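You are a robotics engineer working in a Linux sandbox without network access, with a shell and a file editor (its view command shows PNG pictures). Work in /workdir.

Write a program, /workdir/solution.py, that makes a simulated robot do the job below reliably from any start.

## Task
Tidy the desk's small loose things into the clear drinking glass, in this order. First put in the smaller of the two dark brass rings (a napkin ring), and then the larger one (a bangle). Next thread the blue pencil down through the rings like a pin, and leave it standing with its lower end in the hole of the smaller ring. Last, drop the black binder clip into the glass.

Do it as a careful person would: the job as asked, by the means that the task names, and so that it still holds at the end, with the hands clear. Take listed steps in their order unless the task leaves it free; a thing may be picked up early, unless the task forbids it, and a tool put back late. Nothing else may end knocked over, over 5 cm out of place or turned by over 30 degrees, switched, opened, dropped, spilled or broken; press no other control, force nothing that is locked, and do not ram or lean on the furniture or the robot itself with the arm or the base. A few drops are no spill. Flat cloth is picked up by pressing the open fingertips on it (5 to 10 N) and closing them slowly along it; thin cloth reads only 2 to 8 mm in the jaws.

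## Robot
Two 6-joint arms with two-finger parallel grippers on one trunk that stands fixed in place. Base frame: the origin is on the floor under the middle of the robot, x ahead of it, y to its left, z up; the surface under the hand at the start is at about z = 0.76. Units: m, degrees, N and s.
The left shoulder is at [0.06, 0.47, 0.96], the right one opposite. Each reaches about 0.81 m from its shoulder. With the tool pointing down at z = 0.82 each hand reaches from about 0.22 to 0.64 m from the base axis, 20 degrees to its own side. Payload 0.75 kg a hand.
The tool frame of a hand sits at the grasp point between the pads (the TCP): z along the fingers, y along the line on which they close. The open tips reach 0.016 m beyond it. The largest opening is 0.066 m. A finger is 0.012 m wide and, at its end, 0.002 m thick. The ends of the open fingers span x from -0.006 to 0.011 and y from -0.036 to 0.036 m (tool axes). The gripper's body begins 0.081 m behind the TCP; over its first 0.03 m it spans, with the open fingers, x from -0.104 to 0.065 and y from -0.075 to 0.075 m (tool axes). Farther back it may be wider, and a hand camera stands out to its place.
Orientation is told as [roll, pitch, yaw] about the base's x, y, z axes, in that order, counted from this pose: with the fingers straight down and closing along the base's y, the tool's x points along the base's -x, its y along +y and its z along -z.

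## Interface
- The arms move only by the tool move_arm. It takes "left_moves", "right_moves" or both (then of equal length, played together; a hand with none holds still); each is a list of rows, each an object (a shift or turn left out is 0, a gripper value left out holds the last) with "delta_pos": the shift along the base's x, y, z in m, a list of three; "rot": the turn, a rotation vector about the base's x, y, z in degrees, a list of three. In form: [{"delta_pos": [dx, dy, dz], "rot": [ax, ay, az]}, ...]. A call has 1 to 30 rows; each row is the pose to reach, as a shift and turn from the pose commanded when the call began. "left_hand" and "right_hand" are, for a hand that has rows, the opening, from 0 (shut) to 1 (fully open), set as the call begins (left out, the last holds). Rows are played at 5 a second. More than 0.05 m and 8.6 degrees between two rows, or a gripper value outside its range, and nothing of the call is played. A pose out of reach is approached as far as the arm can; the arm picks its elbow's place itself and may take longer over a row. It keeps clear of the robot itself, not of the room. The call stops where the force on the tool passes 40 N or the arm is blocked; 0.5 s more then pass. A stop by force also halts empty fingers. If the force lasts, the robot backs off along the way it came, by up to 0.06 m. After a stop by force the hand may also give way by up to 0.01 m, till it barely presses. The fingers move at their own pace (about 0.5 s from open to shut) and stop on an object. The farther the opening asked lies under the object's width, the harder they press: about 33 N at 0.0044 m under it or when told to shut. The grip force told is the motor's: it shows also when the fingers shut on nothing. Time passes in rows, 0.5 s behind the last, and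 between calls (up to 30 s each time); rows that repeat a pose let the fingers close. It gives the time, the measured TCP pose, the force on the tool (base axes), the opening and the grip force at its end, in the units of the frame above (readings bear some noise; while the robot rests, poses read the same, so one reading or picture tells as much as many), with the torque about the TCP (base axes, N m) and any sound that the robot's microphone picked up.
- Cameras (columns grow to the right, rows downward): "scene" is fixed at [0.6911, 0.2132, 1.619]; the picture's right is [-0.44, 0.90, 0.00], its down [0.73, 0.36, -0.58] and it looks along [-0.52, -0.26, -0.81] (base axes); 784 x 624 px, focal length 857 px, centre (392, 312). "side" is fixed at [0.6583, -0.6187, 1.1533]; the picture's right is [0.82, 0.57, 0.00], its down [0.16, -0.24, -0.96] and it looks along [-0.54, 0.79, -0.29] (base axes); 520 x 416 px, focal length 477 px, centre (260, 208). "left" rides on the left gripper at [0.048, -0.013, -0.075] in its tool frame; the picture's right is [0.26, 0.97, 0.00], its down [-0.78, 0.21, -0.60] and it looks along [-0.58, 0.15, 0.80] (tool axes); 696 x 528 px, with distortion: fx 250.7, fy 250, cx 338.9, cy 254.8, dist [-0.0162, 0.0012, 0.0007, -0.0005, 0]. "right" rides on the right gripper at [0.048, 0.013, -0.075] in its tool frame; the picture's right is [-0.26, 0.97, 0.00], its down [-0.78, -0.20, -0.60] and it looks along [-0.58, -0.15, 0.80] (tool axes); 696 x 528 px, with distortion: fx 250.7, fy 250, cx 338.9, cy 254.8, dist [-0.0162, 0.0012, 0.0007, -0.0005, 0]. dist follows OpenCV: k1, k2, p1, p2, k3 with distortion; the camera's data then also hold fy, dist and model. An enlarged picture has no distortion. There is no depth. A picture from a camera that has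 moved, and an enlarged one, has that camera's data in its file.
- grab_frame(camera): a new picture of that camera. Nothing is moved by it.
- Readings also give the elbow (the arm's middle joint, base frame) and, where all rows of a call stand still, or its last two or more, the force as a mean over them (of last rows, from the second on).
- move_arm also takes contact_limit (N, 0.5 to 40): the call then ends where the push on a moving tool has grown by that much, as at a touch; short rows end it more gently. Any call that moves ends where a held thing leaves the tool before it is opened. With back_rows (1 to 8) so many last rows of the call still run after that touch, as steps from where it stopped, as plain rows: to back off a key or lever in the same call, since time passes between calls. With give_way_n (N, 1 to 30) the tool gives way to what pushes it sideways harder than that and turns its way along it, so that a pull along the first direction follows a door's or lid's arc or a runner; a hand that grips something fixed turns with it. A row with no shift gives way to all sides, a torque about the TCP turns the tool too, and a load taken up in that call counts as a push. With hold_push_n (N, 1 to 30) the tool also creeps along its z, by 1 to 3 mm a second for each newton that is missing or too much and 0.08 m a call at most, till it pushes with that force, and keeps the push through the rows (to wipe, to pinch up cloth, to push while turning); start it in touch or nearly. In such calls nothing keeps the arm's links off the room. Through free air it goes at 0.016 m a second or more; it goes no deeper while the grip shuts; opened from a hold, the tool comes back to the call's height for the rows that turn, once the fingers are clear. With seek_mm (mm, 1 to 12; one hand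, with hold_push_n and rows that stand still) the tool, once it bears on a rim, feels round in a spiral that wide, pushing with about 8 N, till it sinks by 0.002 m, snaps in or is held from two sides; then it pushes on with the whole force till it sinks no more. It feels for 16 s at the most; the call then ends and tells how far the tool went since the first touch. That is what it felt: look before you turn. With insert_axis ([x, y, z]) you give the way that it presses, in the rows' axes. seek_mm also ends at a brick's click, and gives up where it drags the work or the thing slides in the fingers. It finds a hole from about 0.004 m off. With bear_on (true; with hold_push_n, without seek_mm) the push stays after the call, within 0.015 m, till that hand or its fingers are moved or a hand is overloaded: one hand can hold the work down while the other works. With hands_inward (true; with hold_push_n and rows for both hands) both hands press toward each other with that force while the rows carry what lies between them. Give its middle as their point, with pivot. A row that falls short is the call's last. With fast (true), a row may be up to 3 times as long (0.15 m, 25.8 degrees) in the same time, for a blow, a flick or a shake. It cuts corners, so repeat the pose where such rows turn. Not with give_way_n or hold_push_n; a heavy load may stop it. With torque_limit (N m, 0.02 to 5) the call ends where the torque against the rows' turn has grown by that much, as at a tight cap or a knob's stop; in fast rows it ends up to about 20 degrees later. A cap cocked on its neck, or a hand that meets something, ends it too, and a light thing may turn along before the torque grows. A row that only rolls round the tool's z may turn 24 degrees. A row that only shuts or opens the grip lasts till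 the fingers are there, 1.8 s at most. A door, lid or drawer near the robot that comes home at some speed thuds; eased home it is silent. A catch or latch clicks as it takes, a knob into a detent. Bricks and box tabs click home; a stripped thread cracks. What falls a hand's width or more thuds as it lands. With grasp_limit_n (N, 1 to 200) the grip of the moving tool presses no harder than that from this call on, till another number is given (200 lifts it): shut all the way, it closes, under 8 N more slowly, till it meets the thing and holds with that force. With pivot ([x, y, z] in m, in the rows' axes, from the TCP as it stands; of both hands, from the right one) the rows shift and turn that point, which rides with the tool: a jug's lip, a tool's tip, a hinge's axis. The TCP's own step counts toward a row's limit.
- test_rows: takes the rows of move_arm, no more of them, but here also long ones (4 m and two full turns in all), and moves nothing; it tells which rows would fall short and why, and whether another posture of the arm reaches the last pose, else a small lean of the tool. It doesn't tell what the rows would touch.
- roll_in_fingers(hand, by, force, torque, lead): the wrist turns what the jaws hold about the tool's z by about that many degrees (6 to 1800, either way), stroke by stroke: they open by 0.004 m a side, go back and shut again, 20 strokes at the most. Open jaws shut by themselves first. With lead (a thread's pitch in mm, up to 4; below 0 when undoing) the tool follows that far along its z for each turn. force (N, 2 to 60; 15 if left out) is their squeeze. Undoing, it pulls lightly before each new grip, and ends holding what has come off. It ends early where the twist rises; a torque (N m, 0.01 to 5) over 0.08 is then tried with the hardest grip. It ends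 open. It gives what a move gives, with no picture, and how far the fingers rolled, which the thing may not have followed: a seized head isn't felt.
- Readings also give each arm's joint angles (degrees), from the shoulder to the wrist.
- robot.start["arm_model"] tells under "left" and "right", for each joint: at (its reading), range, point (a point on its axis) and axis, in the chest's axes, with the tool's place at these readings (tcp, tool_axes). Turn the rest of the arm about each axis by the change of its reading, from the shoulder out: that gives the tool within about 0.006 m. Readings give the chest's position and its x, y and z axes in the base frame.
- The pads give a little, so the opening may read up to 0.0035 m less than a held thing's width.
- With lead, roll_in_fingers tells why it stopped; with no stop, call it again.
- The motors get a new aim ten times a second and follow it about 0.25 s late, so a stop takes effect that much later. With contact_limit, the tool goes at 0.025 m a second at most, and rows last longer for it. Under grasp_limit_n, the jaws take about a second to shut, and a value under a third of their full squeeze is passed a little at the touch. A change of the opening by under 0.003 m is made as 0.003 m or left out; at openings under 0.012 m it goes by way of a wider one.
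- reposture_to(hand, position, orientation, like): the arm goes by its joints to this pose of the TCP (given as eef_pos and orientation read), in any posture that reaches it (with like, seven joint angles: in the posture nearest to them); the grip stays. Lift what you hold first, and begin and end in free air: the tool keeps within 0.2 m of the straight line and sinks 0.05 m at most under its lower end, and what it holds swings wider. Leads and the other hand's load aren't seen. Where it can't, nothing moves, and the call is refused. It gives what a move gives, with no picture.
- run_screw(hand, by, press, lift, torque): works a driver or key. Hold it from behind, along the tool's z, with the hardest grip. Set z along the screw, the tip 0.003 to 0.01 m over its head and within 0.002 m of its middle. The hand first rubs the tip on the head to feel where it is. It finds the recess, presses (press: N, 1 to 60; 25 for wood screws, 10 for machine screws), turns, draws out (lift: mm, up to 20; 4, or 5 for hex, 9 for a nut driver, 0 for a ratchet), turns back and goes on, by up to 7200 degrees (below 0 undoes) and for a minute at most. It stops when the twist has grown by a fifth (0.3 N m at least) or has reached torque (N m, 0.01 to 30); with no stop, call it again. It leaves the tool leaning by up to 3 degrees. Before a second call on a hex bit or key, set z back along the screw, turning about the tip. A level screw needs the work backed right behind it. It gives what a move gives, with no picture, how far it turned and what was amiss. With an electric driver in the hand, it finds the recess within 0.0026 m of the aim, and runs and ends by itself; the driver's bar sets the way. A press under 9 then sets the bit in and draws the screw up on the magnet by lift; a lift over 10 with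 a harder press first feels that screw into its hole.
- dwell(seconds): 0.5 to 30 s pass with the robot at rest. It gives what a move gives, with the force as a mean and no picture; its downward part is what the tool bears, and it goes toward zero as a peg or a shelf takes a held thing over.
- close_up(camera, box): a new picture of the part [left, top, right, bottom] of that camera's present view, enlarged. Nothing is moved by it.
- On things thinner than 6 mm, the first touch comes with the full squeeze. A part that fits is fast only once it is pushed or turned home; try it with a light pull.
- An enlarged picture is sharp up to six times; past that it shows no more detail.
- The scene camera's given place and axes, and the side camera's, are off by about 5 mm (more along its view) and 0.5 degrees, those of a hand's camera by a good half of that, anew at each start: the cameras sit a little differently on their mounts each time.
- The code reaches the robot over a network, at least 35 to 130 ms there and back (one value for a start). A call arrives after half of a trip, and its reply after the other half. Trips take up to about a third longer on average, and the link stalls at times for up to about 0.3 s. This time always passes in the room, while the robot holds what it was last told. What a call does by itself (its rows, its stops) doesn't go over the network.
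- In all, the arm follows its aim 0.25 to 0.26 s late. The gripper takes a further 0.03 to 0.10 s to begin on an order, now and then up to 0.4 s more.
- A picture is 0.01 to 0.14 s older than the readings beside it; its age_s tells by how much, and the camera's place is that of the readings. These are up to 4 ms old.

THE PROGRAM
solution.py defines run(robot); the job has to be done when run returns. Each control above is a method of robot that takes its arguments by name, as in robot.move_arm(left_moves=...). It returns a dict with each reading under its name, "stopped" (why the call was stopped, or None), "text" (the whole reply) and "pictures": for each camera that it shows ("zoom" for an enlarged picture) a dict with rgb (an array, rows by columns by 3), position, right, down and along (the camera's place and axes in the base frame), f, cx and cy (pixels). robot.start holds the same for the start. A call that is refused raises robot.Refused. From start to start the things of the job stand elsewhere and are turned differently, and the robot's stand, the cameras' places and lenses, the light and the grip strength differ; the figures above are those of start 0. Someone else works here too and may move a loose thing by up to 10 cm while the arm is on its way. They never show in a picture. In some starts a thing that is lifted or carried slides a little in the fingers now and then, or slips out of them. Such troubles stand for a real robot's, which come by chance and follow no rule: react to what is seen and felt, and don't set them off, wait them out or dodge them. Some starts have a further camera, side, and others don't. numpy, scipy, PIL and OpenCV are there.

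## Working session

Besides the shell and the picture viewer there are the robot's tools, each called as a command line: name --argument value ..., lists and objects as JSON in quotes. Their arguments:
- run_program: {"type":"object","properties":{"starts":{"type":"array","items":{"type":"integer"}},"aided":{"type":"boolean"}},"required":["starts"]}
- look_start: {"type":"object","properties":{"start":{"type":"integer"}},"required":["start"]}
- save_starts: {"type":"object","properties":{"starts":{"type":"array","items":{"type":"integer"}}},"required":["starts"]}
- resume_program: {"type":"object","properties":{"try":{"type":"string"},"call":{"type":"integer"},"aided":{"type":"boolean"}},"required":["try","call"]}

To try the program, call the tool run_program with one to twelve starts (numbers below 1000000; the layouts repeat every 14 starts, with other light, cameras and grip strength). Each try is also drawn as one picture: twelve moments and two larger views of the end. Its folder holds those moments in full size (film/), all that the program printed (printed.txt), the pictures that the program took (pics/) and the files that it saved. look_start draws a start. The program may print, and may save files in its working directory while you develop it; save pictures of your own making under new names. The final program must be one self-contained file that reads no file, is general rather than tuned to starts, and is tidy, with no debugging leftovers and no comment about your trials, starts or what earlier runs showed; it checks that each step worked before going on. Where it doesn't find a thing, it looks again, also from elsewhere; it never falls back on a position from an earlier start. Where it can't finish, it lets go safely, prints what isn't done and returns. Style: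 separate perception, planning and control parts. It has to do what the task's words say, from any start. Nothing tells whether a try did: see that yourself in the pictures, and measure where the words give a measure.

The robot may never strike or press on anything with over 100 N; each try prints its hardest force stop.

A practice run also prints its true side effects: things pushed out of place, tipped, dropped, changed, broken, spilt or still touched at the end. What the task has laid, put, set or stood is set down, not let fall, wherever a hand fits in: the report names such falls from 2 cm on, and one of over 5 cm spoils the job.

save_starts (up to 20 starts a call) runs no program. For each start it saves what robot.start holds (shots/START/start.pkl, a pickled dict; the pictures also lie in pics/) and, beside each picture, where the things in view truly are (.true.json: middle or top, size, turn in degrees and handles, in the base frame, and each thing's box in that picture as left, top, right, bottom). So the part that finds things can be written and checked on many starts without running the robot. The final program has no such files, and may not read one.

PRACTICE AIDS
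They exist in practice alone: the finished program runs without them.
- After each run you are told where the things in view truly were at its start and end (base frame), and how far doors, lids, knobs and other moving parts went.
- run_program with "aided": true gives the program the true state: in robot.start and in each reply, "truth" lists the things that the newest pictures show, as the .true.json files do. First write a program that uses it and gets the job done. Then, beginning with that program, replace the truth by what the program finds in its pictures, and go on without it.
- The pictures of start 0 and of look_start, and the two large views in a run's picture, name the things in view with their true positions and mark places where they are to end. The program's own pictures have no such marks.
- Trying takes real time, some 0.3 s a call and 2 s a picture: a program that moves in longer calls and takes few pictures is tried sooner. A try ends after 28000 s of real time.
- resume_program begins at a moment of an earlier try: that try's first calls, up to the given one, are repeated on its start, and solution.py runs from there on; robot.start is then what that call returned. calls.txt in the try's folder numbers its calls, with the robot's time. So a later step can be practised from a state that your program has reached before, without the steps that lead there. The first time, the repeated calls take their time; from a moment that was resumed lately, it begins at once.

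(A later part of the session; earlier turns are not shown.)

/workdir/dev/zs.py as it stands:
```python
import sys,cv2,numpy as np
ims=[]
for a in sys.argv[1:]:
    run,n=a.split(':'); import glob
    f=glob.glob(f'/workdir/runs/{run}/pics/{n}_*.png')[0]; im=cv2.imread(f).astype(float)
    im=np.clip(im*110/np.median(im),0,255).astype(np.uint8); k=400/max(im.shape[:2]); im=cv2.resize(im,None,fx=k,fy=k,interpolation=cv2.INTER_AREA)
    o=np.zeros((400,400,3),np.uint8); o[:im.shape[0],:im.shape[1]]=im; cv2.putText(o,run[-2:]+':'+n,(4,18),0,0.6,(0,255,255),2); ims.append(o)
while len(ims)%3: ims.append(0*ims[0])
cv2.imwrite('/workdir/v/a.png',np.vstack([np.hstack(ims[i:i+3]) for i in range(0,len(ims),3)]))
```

```bash
cd /workdir && ls runs/042_start75/film; python - <<'E'
import cv2,numpy as np,glob
ims=[]
for n in ['202','208','210','211','221','227','229','230','274']:
    f=glob.glob(f'runs/042_start75/pics/{n}_*.png')[0]; im=cv2.imread(f).astype(float)
    if 'scene' in f: im=im[200:624,200:760]
    im=np.clip(im*100/np.median(im),0,255).astype(np.uint8); k=520/im.shape[1]; im=cv2.resize(im,None,fx=k,fy=k,interpolation=cv2.INTER_AREA)
    o=np.zeros((395,520,3),np.uint8); h=min(395,im.shape[0]); o[:h]=im[:h]; cv2.putText(o,f.split('/')[-1][:-4],(4,18),0,0.6,(0,255,255),2); ims.append(o)
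cv2.imwrite('v/a.png',np.vstack([np.hstack(ims[i:i+3]) for i in range(0,len(ims),3)]))
E
cat src/40_control.py; cat runs/042_start75/pics/210_right.json | head -c 600
```

```text
00_0s.png
01_46s.png
02_67s.png
03_92s.png
04_117s.png
05_142s.png
06_183s.png
07_221s.png
08_277s.png
09_316s.png
10_390s.png
11_453s.png

# ======================================================================================
# Control
# ======================================================================================


class Trouble(Exception):
    """A step did not work out."""


class Arm:
    """Moves one arm, and makes up for the play that friction leaves in its joints."""

    PLAY = np.array([0.11, 1.0, 0.3, 0.11, 0.11, 0.12])
    ROWS_PER_CALL = 30
    FRICTION = 9.5

    def __init__(self, rig, side):
        self.rig, self.side = rig, side
        start = rig.reading
        self.kin = Kinematics(start["arm_model"][side], start["chest position"])
        self.forget_command()

    def forget_command(self):
        self.command = self.q
        self.slack = np.zeros(6)

    def read(self, name):
        return self.rig.reading[f"{self.side}_{name}"]

    @property
    def q(self):
        return self.kin.from_reading(self.read("joint angles"))

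    @property
    def told_pose(self):
        axes = Rotation.from_euler("xyz", self.read("orientation"), degrees=True).as_matrix() @ TOOL_DOWN
        return np.array(self.read("eef_pos")), axes

    @property
    def pos(self):
        return self.kin.corrected(*self.told_pose)[0]

    @property
    def axes(self):
        return self.kin.corrected(*self.told_pose)[1]

    @property
    def gap(self):
        return self.read("finger_gap")

    @property
    def droop(self):
        """How far the joints lag behind their command, beyond what friction accounts for."""
        return self.command - self.q - self.slack * self.play(self.q)

    def on_own_side(self, place):
        """A place that is given for the left arm, mirrored for the right one."""
        return np.array(place) * [1, np.sign(self.kin.shoulder[1]), 1]

    def play(self, q):
        """Half the width of each joint's dead band; the shoulder's grows with its load."""
        reach = norm((self.kin.chain(q)[1] - self.kin.shoulder)[:2])
        return self.PLAY + np.array([0, 0.9 * max(reach - 0.35, 0), 0, 0, 0, 0])

    def send(self, rows, gap=None):
        """Play rows of shifts and turns; a move that is refused or stopped is a trouble."""
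        options = {f"{self.side}_moves": [{"delta_pos": shift.tolist(), "rot": spin.tolist()} for shift, spin in rows]}
        if gap is not None:
            options[f"{self.side}_hand"] = float(np.clip(gap / FULL_GAP, 0, 1))
        try:
            self.rig.reading = self.rig.robot.move_arm(**options)
        except self.rig.robot.Refused as refusal:
            raise Trouble(f"a move was refused: {refusal}") from refusal
        if self.rig.reading["stopped"]:
            self.forget_command()
            raise Trouble(f"a move was stopped: {self.rig.reading['stopped']}")

    def drive(self, aims, gap=None):
        """Command a list of joint angles, in rows that are short enough."""
        commands = [self.command]
        for aim in aims:
            pos, axes = self.kin.chain([commands[-1], aim])[2:]
            parts = 1 + int(max(norm(pos[1] - pos[0]) / 0.047, norm(turn_between(*axes)) / 8.2))
            commands.extend(np.linspace(commands[-1], aim, parts + 1)[1:])
        for first in range(0, len(commands) - 1, self.ROWS_PER_CALL):
            part = commands[first:first + self.ROWS_PER_CALL + 1]
            pos, axes = self.kin.chain(part)[2:]
            self.send([(p - pos[0], turn_between(axes[0], a)) for p, a in zip(pos[1:], axes[1:])], gap)
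            self.command = part[-1]
            if norm(self.told_pose[0] - pos[-1]) > 0.06:
                self.forget_command()
                raise Trouble("the arm fell short")

    def follow(self, path, gap=None):
        """Go through a list of joint angles; a joint that reverses is first taken across its dead band."""
        before, droop, aims = self.q, self.droop, []
        for q in path:
            self.slack = np.clip(self.slack + (q - before) / 0.1, -1, 1)
            aims.append(q + droop + self.slack * self.play(q))
            before = q
        self.drive(aims, gap)

    def line(self, pos, axes=None, step=0.02, gap=None):
        """Move the TCP along a straight line."""
        q = self.q
        from_pos, from_axes = self.kin.pose(q)
        shift = pos - self.pos
        spin = np.zeros(3) if axes is None else turn_between(self.axes, axes)
        count = int(max(norm(shift) / step, norm(spin) / 5)) + 1
        share = np.linspace(0, 1, count + 1)[1:, None]
        self.follow(self.kin.joints(from_pos + share * shift, turn(share * spin) @ from_axes), gap)

    def trim(self, pos, within=0.0008, tries=3):
        """Take out a small error of position with the joints that have little play."""
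        for _ in range(tries):
            error = pos - self.pos
            if not within < norm(error) < 0.02:
                return
            q = self.q
            shift, spin = self.kin.jacobian(q)
            with_shoulder = norm(error) > 0.005
            reluctance = np.diag([0.1, 0.1 if with_shoulder else 10, 0.1, 0.2, 0.1, 0.1])
            system = np.vstack([1000 * shift, (2.0 if with_shoulder else 0.3) * spin, reluctance])
            change = np.linalg.lstsq(system, np.r_[1000 * error, np.zeros(9)], rcond=None)[0]
            self.follow([q + change])

    def feel(self, places, push=0.0, step=0.004):
        """Go down through some places in short steps; gives where the hand came to bear on something, or None.

        That takes a force beyond friction and a given push; the more, the better the hand still gets on.
        It then stops pressing: each joint is told to stay where it is, with the droop that it has in free air.
        """
        droop = self.droop
        for place in places:
            for _ in range(int(norm(place - self.pos) / step) + 3):
                before, left = self.pos, norm(place - self.pos)
                if left < 0.002:
                    break
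                self.line(before + min(step / left, 1) * (place - before))
                headway = np.clip((left - norm(place - self.pos)) / step, 0, 1)
                if self.read("wrist_force")[2] > self.FRICTION + push + 5 * headway:
                    touch, self.slack = self.pos, np.zeros(6)
                    self.drive([self.q + droop])
                    return touch
        return None

    def settle(self):
        self.drive([self.command])

    def rise(self, height):
        self.line(self.kin.within_reach(self.pos + height * UP, self.axes), step=0.012)

    def grip(self, gap):
        self.send([(np.zeros(3), np.zeros(3))] * 2, gap)


class Rig:
    """The robot, its newest readings and its two arms."""

    def __init__(self, robot):
        self.robot = robot
        self.reading = robot.start
        self.arms = {side: Arm(self, side) for side in ("left", "right")}

    def other(self, arm):
        return next(other for other in self.arms.values() if other is not arm)
{"position": [0.5702, -0.1006, 0.8945], "right": [-0.212, -0.9585, -0.1903], "down": [-0.7807, 0.049, 0.623], "along": [-0.5879, 0.2806, -0.7587], "f": 250.7, "cx": 338.9, "cy": 254.8, "fy": 250.0, "dist": [-0.0162, 0.0012, 0.0007, -0.0005, 0], "model": "radial", "age_s": 0.036}
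```

View /workdir/v/a.png

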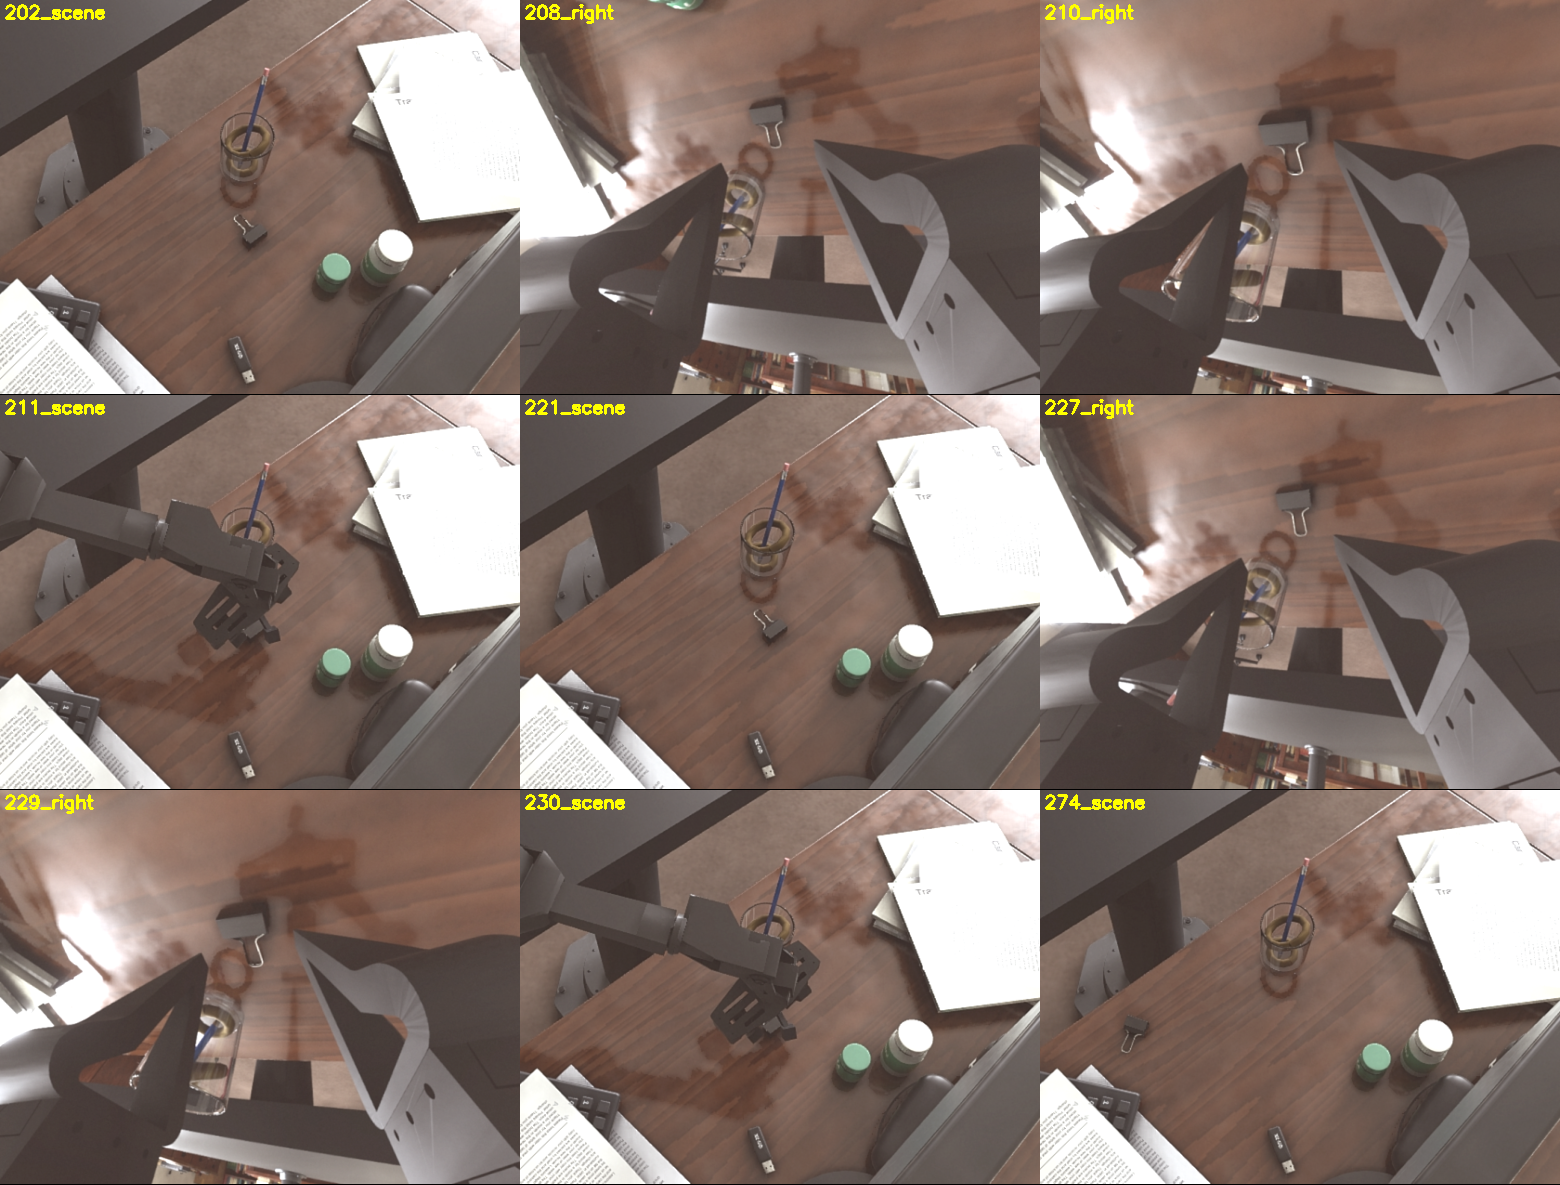

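```bash
cd /workdir && cat src/27_watch.py; ls runs/042_start78/pics | grep png | tr '\n' ' '
```

```text
class Watch:
    """Keeps the room's things up to date from new pictures."""

    def __init__(self, eyes, room):
        self.eyes, self.room = eyes, room
        self.earlier = eyes.sight("scene").moved(-room.things[GLASS].point)

    def glance(self, camera="scene", held=None):
        """Follow whatever has moved on the desk, as far as a camera shows it; a kind that is held isn't sought."""
        view = self.eyes.look(camera)
        self.glass_moved(view)
        for kind in [kind for kind in SURE if kind not in self.room.inside | {GLASS, held}]:
            known = self.room.things.get(kind)
            thing = known and spot(view, kind, known.middle(), (0.025, 0.025)) or spot(view, kind)
            if not thing or known and known.apart(thing) < 0.012:
                continue
            if not (self.behind_glass(view, thing) or self.room.mistakes(thing)):
                self.room.things[kind] = thing

    def glass_moved(self, view=None):
        """Follow the glass if the scene camera, or a given view, shows it elsewhere; tells whether that is far."""
        view, known = view or self.eyes.look("scene"), self.room.things[GLASS]
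        glass = spot(view, GLASS, known.point, (0.025, 0.025)) or spot(view, GLASS, demand=1.15)
        return glass is not None and known.apart(glass) > 0.006 and self.room.follow_glass(glass) > 0.03

    def behind_glass(self, view, thing):
        """Whether a thing that seems to lie on the desk may be in the glass instead."""
        centres = thing.spine()[0]
        rays = np.linspace(centres, [on_plane(view, centre, RIM_Z) for centre in centres], 10)
        return (self.room.from_glass(rays).min(axis=0) < 0).mean() > 0.25

    def thing(self, side, kind):
        """The thing that a hand is over, from that hand's camera; or None."""
        known = self.room.things[kind]
        view = self.eyes.look(side)
        thing = spot(view, kind, known.middle(), (0.03, 0.03), 0.5, known.way)
        if thing is None:
            thing = spot(view, kind, known.middle(), (0.13, 0.13))
            return None if thing is None or self.room.mistakes(thing) else thing
        return thing

    def glass(self, side, load, higher):
        """The glass, from the camera of a hand over it, to which it may seem higher than it is; or None.

        A weak match will do where no other is found.
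        """
        view = self.eyes.look(side)
        if load:
            hide_thing(view, load)
        search = partial(spot, view.moved(-higher * UP), GLASS, self.room.things[GLASS].point)
        glass = search((0.025, 0.025), 0.4) or search((0.13, 0.13)) or search((0.025, 0.025), 0.4, demand=0.85)
        return glass and replace(glass, point=glass.point + higher * UP)

    def aligned(self, camera, kinds, top):
        """A list of one enlarged view of the glass and some height over it; it is empty if the glass isn't seen.

        The view is brought into agreement with the glass and with some kinds of ring in it.
        """
        glass, reach = self.room.things[GLASS], 0.02 if camera == "scene" else 0.035
        rings = [self.room.things[kind] for kind in kinds if kind in self.room.inside]
        box = glass.point + np.vstack([circle(0.04 + reach, 8) + height * UP for height in (-0.08, top)])
        view, match = align(self.eyes.look(camera, box), glass, rings, reach)
        return [view] if match > (0.36, 0.3, 0.27)[len(rings)] else []

    def note_glass(self):
        """Keep a view of the glass, with the rim's middle as its origin, to tell later what is new in it."""
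        for view in self.aligned("scene", (RING,), 0.12):
            self.earlier = view.moved(-self.room.things[GLASS].point)

    def in_glass(self, views, kind, demand=1.0):
        """Note how some views show a thing in the glass or on its mouth, if they do so well enough."""
        rim = self.room.things[GLASS].point
        floor = rim + (FLOOR_Z - REST_Z[GLASS]) * UP
        if kind == RING:
            sideways = np.arange(-2, 3) * 0.004
            thing = fit_ring(views, Thing(kind, floor + TUBE * UP), (sideways, sideways, [0, 0.008, 0.016]),
                             np.arange(-60, 61, 20))
        elif kind == BANGLE:
            heights = np.arange(-0.03, 0.011, 0.004)
            thing = fit_ring(views, Thing(kind, rim), ([0], [0], heights), np.arange(-80, 81, 10))
        elif kind == PENCIL:
            thing = fit_standing_pencil(views, floor)
        else:
            thing = fit_dropped_clip(views, self.earlier.moved(rim), floor)
        if thing.score > demand * IN_GLASS[kind] and norm((thing.point - rim)[:2]) < RADIUS[GLASS]:
            self.room.things[kind] = thing
            self.room.inside.add(kind)
000_left.png 000_right.png 000_scene.png 000_side.png 003_scene.png 004_left.png 005_right.png 008_scene.png 009_left.png 010_right.png 017_scene.png 021_left.png 023_left.png 024_scene.png 041_left.png 044_left.png 049_left.png 064_zoom.png 065_zoom.png 069_scene.png 073_left.png 075_left.png 076_scene.png 100_left.png 102_left.png 108_left.png 123_zoom.png 124_zoom.png 128_scene.png 132_left.png 134_left.png 135_scene.png 168_scene.png 171_left.png 173_left.png 174_scene.png 193_zoom.png 194_zoom.png 197_zoom.png 201_zoom.png 204_scene.png 208_zoom.png 209_zoom.png 212_zoom.png 216_zoom.png 243_scene.png 246_left.png 248_left.png 249_scene.png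 269_zoom.png 270_zoom.png 272_zoom.png 275_zoom.png 279_zoom.png 280_zoom.png 284_zoom.png 285_zoom.png 295_zoom.png 296_zoom.png 305_zoom.png 306_zoom.png 316_zoom.png 317_zoom.png 320_scene.png 321_zoom.png 324_right.png 326_right.png 327_scene.png 341_right.png 343_right.png 349_right.png 351_right.png 363_scene.png 366_zoom.png 367_zoom.png 
```

View /workdir/runs/042_start78/film.png

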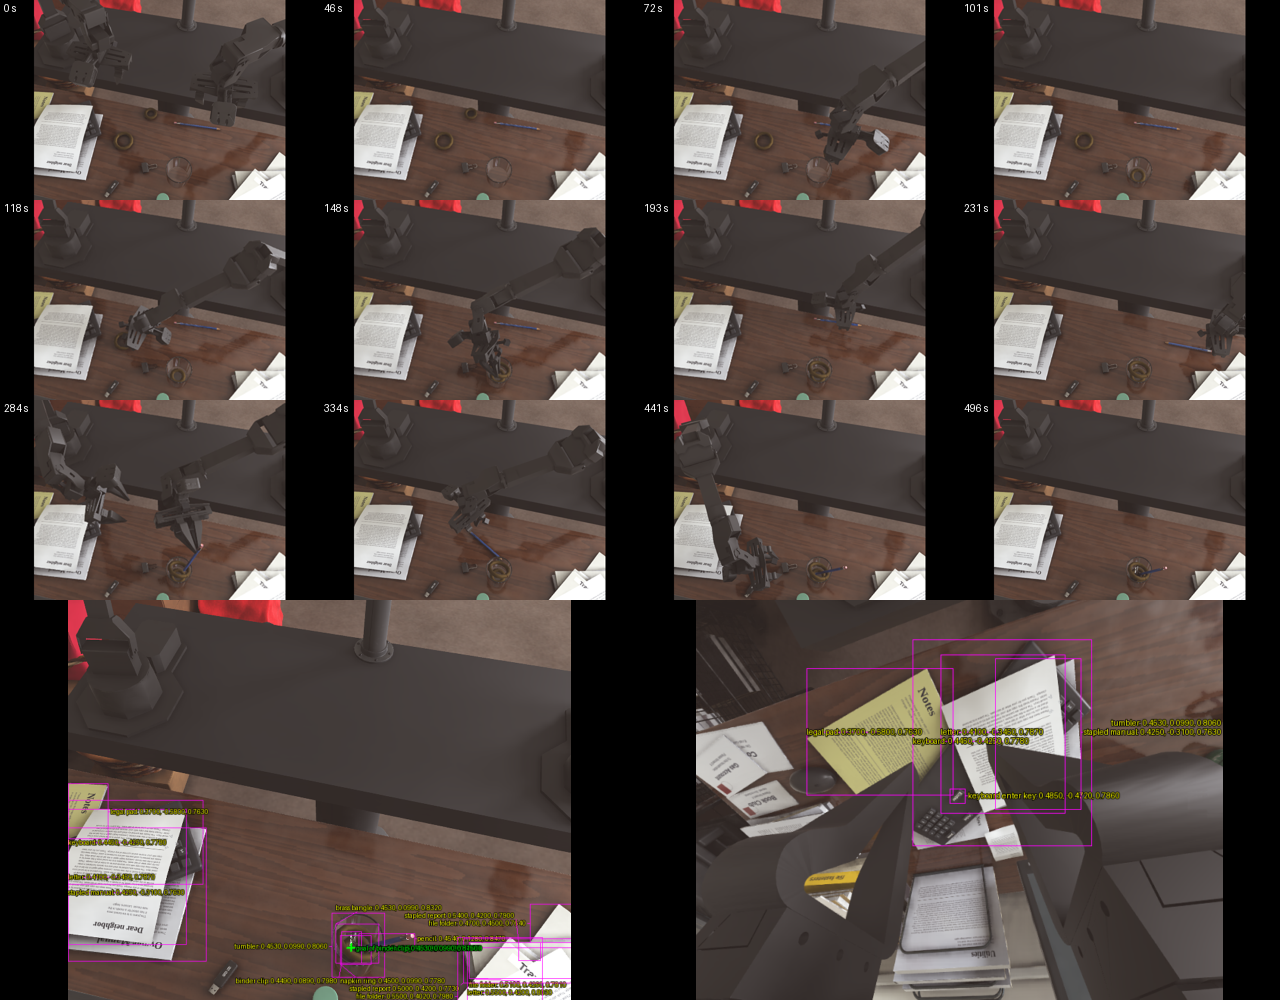

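```bash
cd /workdir && python dev/zs.py 042_start78:193 042_start78:194 042_start78:197 042_start78:201 042_start78:208 042_start78:209 042_start78:212 042_start78:216 042_start78:269 042_start78:270 042_start78:272 042_start78:275; cat src/30_plan.py
```

```text
# ======================================================================================
# Planning
# ======================================================================================

# The jaws' opening on the way to a thing, as they hold it, and as they let it go in the glass.
FREE_GAP = {RING: 0.032, BANGLE: 0.036, PENCIL: 0.028, CLIP: 0.05}
HELD_GAP = {RING: 0.012, BANGLE: 0.012, PENCIL: 0.007, CLIP: 0.031}
DROP_GAP = {RING: 0.0175, BANGLE: 0.036, PENCIL: 0.028, CLIP: 0.039}

HIGH_LOOK, LOW_LOOK = 0.11, 0.05
SKIM = 0.0012
PENCIL_RETREAT, PENCIL_DRAW = 0.08, 0.115
YAWS = np.arange(0.0, 360.0, 10.0)

GRIPPER_BODY = np.vstack([
    grid([-0.02, 0.02], np.linspace(-0.075, 0.075, 11), [-0.072]),
    grid([-0.04, 0.0, 0.04], np.linspace(-0.075, 0.075, 7), [-0.098]),
    grid([0.045, 0.068], np.linspace(-0.035, 0.035, 5), [-0.068, -0.1]),
    [[x, y, z] for y in (-0.03, -0.01, 0.01, 0.03)
     for x, z in ((-0.065, -0.088), (-0.085, -0.095), (-0.106, -0.103), (-0.1, -0.15), (-0.06, -0.15))],
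    *[circle(0.035, 8) - back * UP for back in (0.13, 0.17, 0.21)]])


def gripper_points(gap, load=None):
    """Points of the gripper in tool axes: first its body, then its fingers, then what they hold."""
    back = np.r_[np.arange(0, 0.06, 0.005), 0.07, 0.08]
    fingers = [finger_edge(back, gap, x, y) for x in (-1, 0, 1) for y in (-1, 1)]
    return np.vstack([GRIPPER_BODY, *fingers, *(load.spine()[:1] if load else ())])


def in_room(points, pos, axes):
    """Points given in tool axes, in the room for one pose or many."""
    return pos[..., None, :] + points @ np.swapaxes(axes, -1, -2)


def arm_points(kin, pos, axes, gap):
    """Points on the gripper and the forearm, in the room for one pose or many."""
    elbow, wrist = kin.chain(kin.joints(pos, axes))[:2]
    fore = np.linspace(wrist, elbow, 12, axis=-2)
    sleeve = [fore + offset for offset in 0.03 * np.vstack([np.eye(3), -np.eye(3)])]
    return np.concatenate([in_room(gripper_points(gap), pos, axes), *sleeve], axis=-2)


def shaded(points, eye, marks):
    """For some sets of points: the share of some marks that each hides from an eye."""
    rays, lengths = unit(marks - eye), np.linalg.norm(marks - eye, axis=-1)
    along = (points - eye) @ rays.T
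    aside = ((points - eye) ** 2).sum(axis=-1, keepdims=True) - along ** 2
    return ((aside < 0.014 ** 2) & (along < lengths)).any(axis=-2).mean(axis=-1)


def strain(kin, pos, axes):
    """How near some poses are to the end of an arm's reach, its joints' stops and a straight wrist."""
    q, stretch = kin.joints(pos, axes), kin.stretch(pos, axes)
    spare = np.minimum(q - kin.limits[:, 0], kin.limits[:, 1] - q)
    shoulder, rolls = spare[..., 1], spare[..., [0, 3, 4, 5]].min(axis=-1)
    excesses = (stretch - 0.92) / 0.025, (8 - shoulder) / 4, (30 - rolls) / 15, (40 - q[..., 4]) / 12
    cost = sum(np.maximum(excess, 0) ** 2 for excess in excesses)
    return np.where((stretch < 0.98) & (shoulder > 2) & (rolls > 6) & (q[..., 4] > 20), cost, np.inf)


def in_rows(kin, path):
    """Thin out a fine path of joint angles to steps that one row of a move can take."""
    pos, axes = kin.pose(path)
    turns = Rotation.from_matrix(axes[1:] @ np.swapaxes(axes[:-1], 1, 2)).magnitude()
    steps = np.maximum(np.linalg.norm(np.diff(pos, axis=0), axis=1) / 0.025, np.degrees(turns) / 5)
    run = np.r_[0, np.cumsum(steps + 1e-6)]
    marks = np.linspace(0, run[-1], int(run[-1]) + 2)[1:]
    return np.column_stack([np.interp(marks, run, joint) for joint in path.T])


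@dataclass
class Grip:
    """A way to take a thing off the desk, with the fingertips skimming the desk.

    Pitch and roll are the tool's. The thing's point lies so many degrees round from the tool's yaw,
    and the fingers take it so far back from that point. Rings are taken by their wall.
    """
    kind: str
    pitch: float
    round: float = 0.0
    back: float = 0.0
    roll: float = 0.0

    def axes(self, yaw):
        return axis_turn(2, yaw) @ axis_turn(0, self.roll) @ tool_axes(0, self.pitch)

    def hold(self):
        """The thing in tool axes."""
        ahead, up = np.array([heading(self.round), UP]) @ self.axes(0)
        corner = abs(up[:2]) @ [0.0058, FREE_GAP[self.kind] / 2]
        over_tip = (REST_Z[self.kind] - DESK_Z - SKIM - corner) / -up[2]
        return Thing(self.kind, TIP - over_tip * UP + self.back * ahead, up if self.kind in RADIUS else ahead)

    @property
    def askew(self):
        """How far the jaws have to turn the clip as they shut."""
        return np.hypot((self.round + 90) % 180 - 90, 1.5 * self.roll) * (self.kind == CLIP)

    @property
    def serves(self):
        """Whether a thing held so can go into the glass, and not just to another place on the desk."""
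        return not self.askew and (self.kind != PENCIL or self.back >= 0.1)

    def pose(self, point, yaw):
        axes = self.axes(yaw)
        return point - axes @ self.hold().point, axes

    def yaw_for(self, thing, otherwise):
        return otherwise if self.kind in RADIUS else azimuth_of(thing.way) - self.round

    def clip_points(self):
        """Points on a held clip's surface, in tool axes."""
        body = np.vstack([CLIP_BODY * [1, share, 1] for share in (1, 0.6, 0.2)])
        wire = np.column_stack([CLIP_WIRE, np.full(len(CLIP_WIRE), -0.002)])
        wire = np.vstack([wire, (wire[1:] + wire[:-1]) / 2])
        return self.hold().point + np.vstack([body, wire]) @ axis_turn(2, self.round).T @ self.axes(0)


LEANS = [-38, -30, -20, -10, 0, 10, 20, 30, 38]
GRIPS = {
    RING: [Grip(RING, *row) for row in grid(LEANS, [-90, 90], [0.019])],
    BANGLE: [Grip(BANGLE, *row) for row in grid(LEANS, [-90, 90], [0.029])],
    PENCIL: [Grip(PENCIL, *row) for row in grid(LEANS, [0, 180], [0.035, 0.07, 0.1, 0.12, 0.14])],
    CLIP: [Grip(CLIP, *row) for row in grid(LEANS, [-22, 0, 22, 158, 180, 202], [0.001], [-11, 0, 11])],
}


@dataclass
class Pose:
    """A pose of a hand, and what it costs in effort and risk.

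    One in the glass is reached by way of stations, from which the hand looks, and then of some inward places.
    """
    pos: np.ndarray = None
    axes: np.ndarray = None
    cost: float = np.inf
    stations: list = field(default_factory=list)
    inward: np.ndarray = field(default_factory=lambda: np.zeros((0, 3)))

    def shifted(self, shift):
        return Pose(self.pos + shift, self.axes, self.cost, [pose.shifted(shift) for pose in self.stations],
                    self.inward + shift)


@dataclass
class Pick:
    """Which arm takes a thing and how; and where it sets it down, if it can't bring it into the glass that way."""
    arm: object = None
    grip: Grip = None
    yaw: float = 0.0
    cost: float = np.inf
    relay: Pose = None


def cheapest(options):
    return min(options, key=lambda option: option.cost)


class Planner:
    """Chooses grips, poses and ways for the arms."""

    RELAY_COST = 6.0
    SWAY, BERTH = 0.07, 0.011

    def __init__(self, rig, room, eyes):
        self.rig, self.room, self.eyes = rig, room, eyes
        self.scene_eye = eyes.sight("scene").position
        self.failed = []
        self.relief = self.line = None

    def review(self):
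        """Work out anew what follows from the way the things lie in the glass."""
        self.relief = self.room.relief()
        self.line = self.pencil_line() if {RING, BANGLE} <= self.room.inside else None

    def other_arm(self, arm, also=()):
        """A tree of points on the other arm, as it stands and at some further poses of its hand."""
        other = self.rig.other(arm)
        poses = [(other.pos, other.axes), *also]
        return cKDTree(np.vstack([arm_points(other.kin, *pose, other.gap) for pose in poses]))

    def room_for(self, arm, pos, axes, points, skip=None, hollow=False, wary=False, berth=0.0, also=()):
        """For some poses: the room that is left to what must not be touched, and to what had better not be.

        A wary hand keeps clear of the pencil in the glass whichever way that leans. The berth is what
        the gripper's body leaves to the glass on top of that.
        """
        placed = in_room(points, pos, axes)
        body = placed[:, :len(GRIPPER_BODY)]
        fore = np.linspace(*arm.kin.chain(arm.kin.joints(pos, axes))[:2], 6, axis=1)
        other = self.other_arm(arm, also)
        glass = self.room.from_sweep(placed) if wary else self.room.from_glass(placed, hollow, skip)
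        firm = [glass, self.room.from_stand(placed), body[..., 2] - DESK_Z - 0.004,
                other.query(placed[:, ::3], distance_upper_bound=0.08)[0] - 0.025,
                self.room.from_glass(fore) - 0.04, other.query(fore, distance_upper_bound=0.12)[0] - 0.065]
        loose = self.room.from_clutter(placed, skip)
        loose[:, :len(GRIPPER_BODY)] = np.minimum(loose, glass - berth)[:, :len(GRIPPER_BODY)]
        loose -= self.SWAY * np.linalg.norm(points - TIP, axis=1)
        return np.min([gaps.min(axis=1) for gaps in firm], axis=0), loose.min(axis=1)

    def cost(self, arm, pos, axes, gap, base=0.0, margin=0.005, load=None, **how):
        """The cost of some poses on top of a base; it is infinite for those that can't be taken."""
        cost = base + strain(arm.kin, pos, axes)
        free = np.isfinite(cost)
        if free.any():
            firm, loose = self.room_for(arm, pos[free], axes[free], gripper_points(gap, load), **how)
            cost[free] += np.where(firm > 0, 10 * np.exp(-np.abs(firm) / margin), np.inf)
            cost[free] += 6 * np.exp(-np.maximum(loose, -0.02) / 0.008)
        return cost

    # ---- Taking things off the desk

    def desk_cost(self, arm, grip, points, yaws):
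        """The cost of having the fingers on the desk at a thing, and of looking at it on the way there."""
        pos, axes = grip.pose(points, yaws)
        gap = FREE_GAP[grip.kind]
        tips = in_room(TIP + np.array([[0, -gap / 2, 0], [0, gap / 2, 0]]), pos, axes)
        over_edge = np.clip((self.room.front + 0.012 - tips[..., 0].min(axis=-1)) / 0.012, 0, 1)
        grazing = max(grip.pitch - 15, 0) / 15
        base = (grip.pitch / 35) ** 2 + (grip.askew / 15) ** 2 + grazing ** 2 + 2 * over_edge
        cost = self.cost(arm, pos, axes, gap, base, skip=grip.kind, berth=self.BERTH)
        barred = np.where(np.isfinite(cost), 0, np.inf)
        for back in (LOW_LOOK, HIGH_LOOK):
            lookout = arm.kin.within_reach(pos - back * axes[..., 2], axes)
            cost = np.maximum(cost, self.cost(arm, lookout, axes, gap, barred, skip=grip.kind, berth=self.BERTH))
        return cost

    def pick(self, kind):
        """The best way to take a thing to the glass, or else to a place from which it can be taken there."""
        thing = self.room.things[kind]
        picks, releases = [], []
        for arm in self.rig.arms.values():
            for grip in GRIPS[kind]:
                yaws = np.atleast_1d(grip.yaw_for(thing, YAWS))
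                cost = self.desk_cost(arm, grip, thing.point, yaws)
                for tried in self.failed:
                    if tried.arm is arm and tried.grip.kind == kind:
                        apart = (yaws - tried.yaw + 180) % 360 - 180
                        cost = cost + 3 * np.exp(-(apart / 30) ** 2 - ((grip.pitch - tried.grip.pitch) / 15) ** 2)
                picks.append(Pick(arm, grip, yaws[np.argmin(cost)], cost.min()))
                releases.append(self.release(arm, grip).cost if grip.serves else np.inf)
        direct = cheapest(replace(pick, cost=pick.cost + release) for pick, release in zip(picks, releases))
        if direct.cost < min(releases) + self.RELAY_COST + 2:
            return direct
        return cheapest([direct, self.relay(kind, picks, releases)])

    def free_places(self, kind):
        """Places on the desk with room for a thing, and how it is turned at each."""
        room = self.room
        rows = grid(np.arange(0.26, 0.6, 0.04), np.arange(-0.24, 0.25, 0.04), [REST_Z[kind]], np.arange(0, 360, 30))
        points, turns = rows[:, :3], rows[:, 3]
        shape = Thing(kind, np.zeros(3), UP if kind in RADIUS else heading(0)).spine()[0]
        spines = in_room(shape, points, axis_turn(2, turns))
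        gaps = [room.from_clutter(spines, kind), room.from_glass(spines) - 0.01, spines[..., 0] - room.front,
                *[other.distance(spines) for other in room.lookalikes]]
        free = np.min(gaps, axis=(0, 2)) > 0.025
        return points[free], turns[free]

    def resting_place(self, arm, grip):
        """A pose near by in which to set down what a hand holds."""
        points, turns = self.free_places(grip.kind)
        cost = self.desk_cost(arm, grip, points, turns - grip.round) + np.linalg.norm(points - arm.pos, axis=1) / 0.1
        poses = [Pose(*grip.pose(points[i], turns[i] - grip.round), cost[i]) for i in np.argsort(cost)[:1]]
        return cheapest([Pose(), *poses])

    def relay(self, kind, picks, releases):
        """The best pick that only moves a thing to a free place on the desk."""
        points, turns = self.free_places(kind)
        onward = np.full(len(points), np.inf)
        for index in np.argsort(releases)[:10]:
            arm, grip = picks[index].arm, picks[index].grip
            onward = np.minimum(onward, releases[index] + self.desk_cost(arm, grip, points, turns - grip.round))
        if kind in RADIUS:
            onward = np.array([onward[(points == point).all(axis=1)].min() for point in points])
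        best = np.argsort(onward)[:120]
        options = [Pick()]
        for pick in sorted(picks, key=lambda pick: pick.cost)[:10 if len(best) else 0]:
            yaws = turns[best] - pick.grip.round
            cost = onward[best] + self.desk_cost(pick.arm, pick.grip, points[best], yaws)
            chosen = np.argmin(cost)
            options.append(replace(pick, cost=pick.cost + cost[chosen] + self.RELAY_COST,
                                   relay=Pose(*pick.grip.pose(points[best][chosen], yaws[chosen]))))
        return cheapest(options)

    # ---- Letting things go in the glass

    def release(self, arm, grip):
        """The best pose in which to let go of a thing in the glass."""
        ways = {RING: self.ring_releases, BANGLE: self.bangle_releases,
                PENCIL: self.pencil_releases, CLIP: self.clip_releases}
        pos, axes, cost = ways[grip.kind](arm, grip)
        return self.entry(arm, pos[:, None], axes, cost, HELD_GAP[grip.kind], grip.hold())

    def entry(self, arm, inward, axes, cost, gap, load=None):
        """Of some ways into the glass, the one that is best together with its stations."""
        best = np.argsort(cost)[:40]
        inward, axes, cost = inward[best], axes[best], cost[best]
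        stations = self.stations(arm, inward[:, 0], axes, load)
        cost = cost + 0.5 * np.max([self.cost(arm, *station, gap, load=load, hollow=True, skip=load and load.kind)
                                    for station in stations], axis=0)
        if len(stations) > 1:
            rim = self.room.things[GLASS].point + circle(RADIUS[GLASS], 48)
            seen = self.eyes.sight(arm.side, gap, load).shows((rim - stations[-1][0][:, None]) @ axes).mean(axis=1)
            cost = cost + (np.maximum(0.5 - seen, 0) / 0.06) ** 2
        best = np.argmin(cost)
        stations = [Pose(places[best], turns[best]) for places, turns in stations]
        return Pose(inward[best, -1], axes[best], cost[best], stations, inward[best])

    def stations(self, arm, pos, axes, load):
        """The poses on the way to some poses in the glass: two that look down at it, and one right over it."""
        glass = self.room.things[GLASS].point
        centres, radius = load.spine() if load else (TIP[None], 2 * TUBE)

        def over(places, turns, clearance):
            lowest = (centres @ np.swapaxes(turns, 1, 2))[..., 2].min(axis=1) - radius
            return at_height(places, np.maximum(places[:, 2], glass[2] + clearance - lowest))

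        if load and load.kind == PENCIL:
            return [(over(pos, axes, 0.055), axes)]
        to_eye = axes @ unit([0.13, 0, -1])
        steep = turn(unit(np.cross(to_eye, UP)) * np.maximum(np.degrees(np.arccos(to_eye[:, 2:])) - 45, 0)) @ axes
        lookouts = [over(glass - steep @ [0.022, 0, back], steep, 0.025) for back in (0.12, 0.08)]
        return [(arm.kin.within_reach(places, steep), steep) for places in lookouts] + [(over(pos, axes, 0.012), axes)]

    def lowered(self, arm, grip, axes, point, base):
        """Poses that bring a held thing straight down to some points in the glass, and their cost."""
        pos = point - axes @ grip.hold().point
        cost = self.cost(arm, pos, axes, DROP_GAP[grip.kind], base, margin=0.002, skip=grip.kind, hollow=True)
        return pos, axes, cost

    def ring_releases(self, arm, grip):
        """The napkin ring goes in as deep as the fingers fit; it hangs aslant, so that they stand in the middle."""
        yaw, pitch, depth = grid(YAWS, [-10, 0, 10], [0.028, 0.032, 0.036]).T
        axes = turn(17 * heading(yaw + grip.round + 90)) @ tool_axes(yaw, grip.pitch + pitch)
        point = at_height(self.room.things[GLASS].point + 0.003 * heading(yaw + grip.round), RIM_Z - depth)
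        return self.lowered(arm, grip, axes, point, (pitch / 8) ** 2 + (0.036 - depth) / 0.002)

    def bangle_releases(self, arm, grip):
        """The bangle is as wide as the glass, and goes in at a slant, so that the outer finger stays over the rim."""
        yaw, askew = grid(YAWS, [-40, -20, 0, 20, 40]).T
        axes = turn(34 * heading(yaw + grip.round + 90 + askew)) @ tool_axes(yaw, grip.pitch)
        return self.lowered(arm, grip, axes, at_height(self.room.things[GLASS].point, RIM_Z - 0.01), (askew / 30) ** 2)

    def push_line(self, kind):
        """The places through which the shut fingertips push a thing down, and the way to the thing's high side.

        The clip is pushed through the bangle, and the bangle is pushed round by its high side.
        """
        things = self.room.things
        centre = at_height(things[GLASS].point, things[BANGLE].point[2])
        high = -unit(things[BANGLE if kind == BANGLE else PENCIL].way * LEVEL)
        if kind == CLIP:
            clip = things[CLIP].point
            return np.linspace(clip + 0.045 * UP, (at_height(clip, centre[2]) + centre) / 2, 5), high
        slant = angle_between(things[BANGLE].way, UP)
        slants = np.radians(np.linspace(slant + 27, min(slant - 15, 22), 5))[:, None]
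        return centre + 0.028 * np.cos(slants) * high + 0.027 * np.sin(slants) * UP, high

    def pushing(self, arm, kind):
        """The best way for a hand to push a thing down: its jaws' line lies level across the thing's slope."""
        tips, high = self.push_line(kind)
        yaw, lean = grid(YAWS, [4, 12, 20]).T
        axes = turn(lean[:, None] * np.cross(high, UP)) @ tool_axes(yaw, 0)
        inward = tips - (axes @ TIP)[:, None]
        base = ((lean - 10) / 10) ** 2 + (heading(yaw + 90) @ high) ** 2
        cost = self.cost(arm, inward[:, -1], axes, 0.0, base, margin=0.002, skip=BANGLE, hollow=True)
        return self.entry(arm, inward, axes, cost, 0.0)

    def pencil_line(self):
        """The pencil as it is to be let go: in the napkin ring, clear of the bangle, and leaning away from the clip."""
        ring, bangle = self.room.things[RING], self.room.things[BANGLE]
        leans = grid(np.arange(-24, 25, 2), np.arange(-24, 25, 2))
        ways = -tipped(leans)[..., 2]
        shafts = ring.point - np.linspace(0.012, 0.1, 30)[:, None, None] * ways
        spare = self.room.from_glass(shafts, hollow=True, skip=PENCIL).min(axis=0) - 0.004
        crossings = ring.point + ways * ((bangle.point - ring.point) @ bangle.way / (ways @ bangle.way))[:, None]
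        spare[np.linalg.norm(crossings - bangle.point, axis=1) > RADIUS[BANGLE]] = -1
        to_clip = unit((self.room.things.get(CLIP, ring).point - ring.point) * LEVEL)
        best = np.argmax(np.minimum(spare, 0.011) - 0.000008 * (leans ** 2).sum(axis=1) + 0.007 * ways @ to_clip)
        return Thing(PENCIL, ring.point, ways[best], spare[best])

    def pencil_holds(self, arm, grip, pencil, gap):
        """Poses that hold a standing pencil from the side, so that the scene camera still sees it; and their cost."""
        hold = grip.hold()
        axes = aimed(tool_axes(YAWS, grip.pitch + (90 if grip.round else -90)), hold.way, pencil.way)
        pos = pencil.point - axes @ hold.point
        hidden = [shaded(arm_points(arm.kin, pos + rise * UP, axes, HELD_GAP[PENCIL]), self.scene_eye, self.marks())
                  for rise in (0.0, 0.06, 0.13)]
        too_low = np.maximum(DESK_Z + 0.05 - in_room(GRIPPER_BODY, pos, axes)[..., 2].min(axis=1), 0)
        base = 10 * np.mean(hidden, axis=0) + ((grip.back - 0.12) / 0.03) ** 2 + (too_low / 0.015) ** 2
        costs = [self.cost(arm, pos - back * axes[..., 2], axes, gap, base, margin=0.008, skip=PENCIL)
                 for back in (0.0, PENCIL_RETREAT)]
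        return pos, axes, np.max(costs, axis=0)

    def pencil_releases(self, arm, grip):
        return self.pencil_holds(arm, grip, self.line, DROP_GAP[PENCIL])

    def retrieval(self):
        """The best way to take the pencil that stands in the glass by its top: the pick, and the pose for it."""
        pencil, options = self.room.things[PENCIL], []
        for arm in self.rig.arms.values():
            for grip in [grip for grip in GRIPS[PENCIL] if grip.back > 0.13]:
                pos, axes, cost = self.pencil_holds(arm, grip, pencil, FULL_GAP)
                cost = cost + strain(arm.kin, pos - PENCIL_DRAW * pencil.way, axes) + self.release(arm, grip).cost
                best = np.argmin(cost)
                options.append((Pick(arm, grip, cost=cost[best]), Pose(pos[best], axes[best])))
        return min(options, key=lambda option: option[0].cost)

    def clip_releases(self, arm, grip):
        """The clip is dropped with its handles in the bangle's hole, where it falls farthest before it is stopped."""
        glass = self.room.things[GLASS].point
        upright = np.array([grip.pitch - 90, grip.pitch + 90])
        yaw, pitch = grid(YAWS, np.add.outer(upright, np.arange(-60, 61, 10)).ravel()).T
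        yaw, pitch = yaw[abs(pitch) < 65], pitch[abs(pitch) < 65]
        axes, shifts = tool_axes(yaw, pitch), grid(np.arange(-4, 5) * 0.003, np.arange(-4, 5) * 0.003, [0])
        points = (grip.clip_points() - grip.hold().point) @ np.swapaxes(axes, 1, 2)
        cells = (points[:, None] + shifts[:, None])[..., 1::-1] / 0.001 + 60
        landings = (lookup(self.relief, cells, RIM_Z) - points[:, None, :, 2:]).max(axis=2)
        handles = CLIP_WIRE[:, 0].max() * axes @ grip.hold().way
        astray = np.maximum(np.linalg.norm((handles[:, None] + shifts)[..., :2], axis=-1) - 0.012, 0)
        falls = (landings.mean(axis=-1) - 0.824) / 0.008 + (astray / 0.005) ** 2
        best = np.argmin(falls, axis=1)
        index, rise = grid(np.arange(len(best)), [-0.006, 0.002, 0.012]).T
        index = index.astype(int)
        z = np.maximum(RIM_Z + rise, landings[index, best[index]].max(axis=1))
        awkward = (abs(pitch[:, None] - upright).min(axis=1) / 15) ** 2 + 16 * (handles[:, 2] > 0)
        base = (falls.min(axis=1) + awkward)[index] + (z - RIM_Z) / 0.01
        return self.lowered(arm, grip, axes[index], at_height(glass + shifts[best[index]], z), base)

    # ---- Looking and travelling

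    def marks(self):
        """Points on the glass's rim and axis, which a camera has to see to tell what goes on there."""
        glass = self.room.things[GLASS]
        return np.vstack([glass.spine()[0][::2], glass.point + np.linspace(-0.075, 0.03, 8)[:, None] * UP])

    def viewpoint(self, arm, unlike, top, also=()):
        """A pose from which a hand's camera sees the glass and some height over it, from a side unlike some eyes'."""
        sight, glass = self.eyes.sight(arm.side), self.room.things[GLASS].point
        over = [glass + circle(0.018, 3) + height * UP for height in np.arange(0.04, top - 0.05, 0.02)]
        marks = np.vstack([self.marks(), *over])
        azimuth, elevation, distance, lift, aside = grid(np.arange(0, 360, 15), [32, 42, 52], [0.19, 0.23, 0.28, 0.33],
                                                         [14, 28, 42, 52], [-25, 0, 25]).T
        eyes = glass + 0.01 * UP - distance[:, None] * tool_axes(azimuth, 90 - elevation)[..., 2]
        axes = tool_axes(azimuth + aside, 90 - elevation - lift)
        pos = eyes - axes @ sight.position
        missed = 1 - sight.shows((marks - pos[:, None]) @ axes).mean(axis=1)
        base = np.where(missed < 0.4, 25 * missed, np.inf) + (distance - 0.19) / 0.06 + (aside / 35) ** 2
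        for eye in unlike:
            base = base + 8 * (heading(azimuth) @ unit((glass - eye) * LEVEL)) ** 2
            base = base + 20 * np.exp(-((pos - eye) ** 2).sum(axis=1) / 0.04 ** 2)
        cost = self.cost(arm, pos, axes, FULL_GAP, base, margin=0.018, wary=True, also=also)
        best, other = np.argsort(cost)[:200], self.other_arm(arm, also).data
        cost = (cost[best] + [15 * shaded(other, eye, marks) for eye in eyes[best]]
                + 15 * shaded(arm_points(arm.kin, pos[best], axes[best], FULL_GAP), self.scene_eye, marks))
        best = best[np.argmin(cost)]
        return Pose(pos[best], axes[best], cost.min())

    def route(self, arm, pos, axes, gap, load=None, lowest=0.0):
        """Rows of joint angles to a pose: up as far as need be, across by the joints, and down; or None."""
        kin = arm.kin
        points, skip = gripper_points(max(gap, arm.gap), load), load and load.kind
        routes = []
        for height in np.unique(np.maximum([0.0, 0.88, 0.92, 0.96, 1.0, 1.05, 1.1], lowest)):
            rise, sink = (kin.joints(kin.within_reach(at_height(p, np.linspace(p[2], max(p[2], height), 20)), a), a)
                          for p, a in (kin.pose(arm.q), (pos, axes)))
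            rise, sink = (np.clip(part, kin.limits[:, 0] + 4, kin.limits[:, 1] - 4) for part in (rise, sink))
            cross = np.linspace(rise[-1], sink[-1], 60)
            at, turned = kin.pose(cross)
            over_desk = in_room(points, at, turned)[..., 2].min(axis=1) - DESK_Z
            spaces = np.min([over_desk, *self.room_for(arm, at, turned, points, skip, wary=skip != PENCIL)], axis=0)
            space = spaces.min() - min(spaces[0] - 0.001, 0)
            routes.append((space, np.vstack([arm.q, rise, cross, sink[::-1]])))
            if space > (0.035 if load else 0.025):
                break
        space, path = max(routes, key=lambda route: route[0])
        return in_rows(kin, path) if space > 0 else None
```

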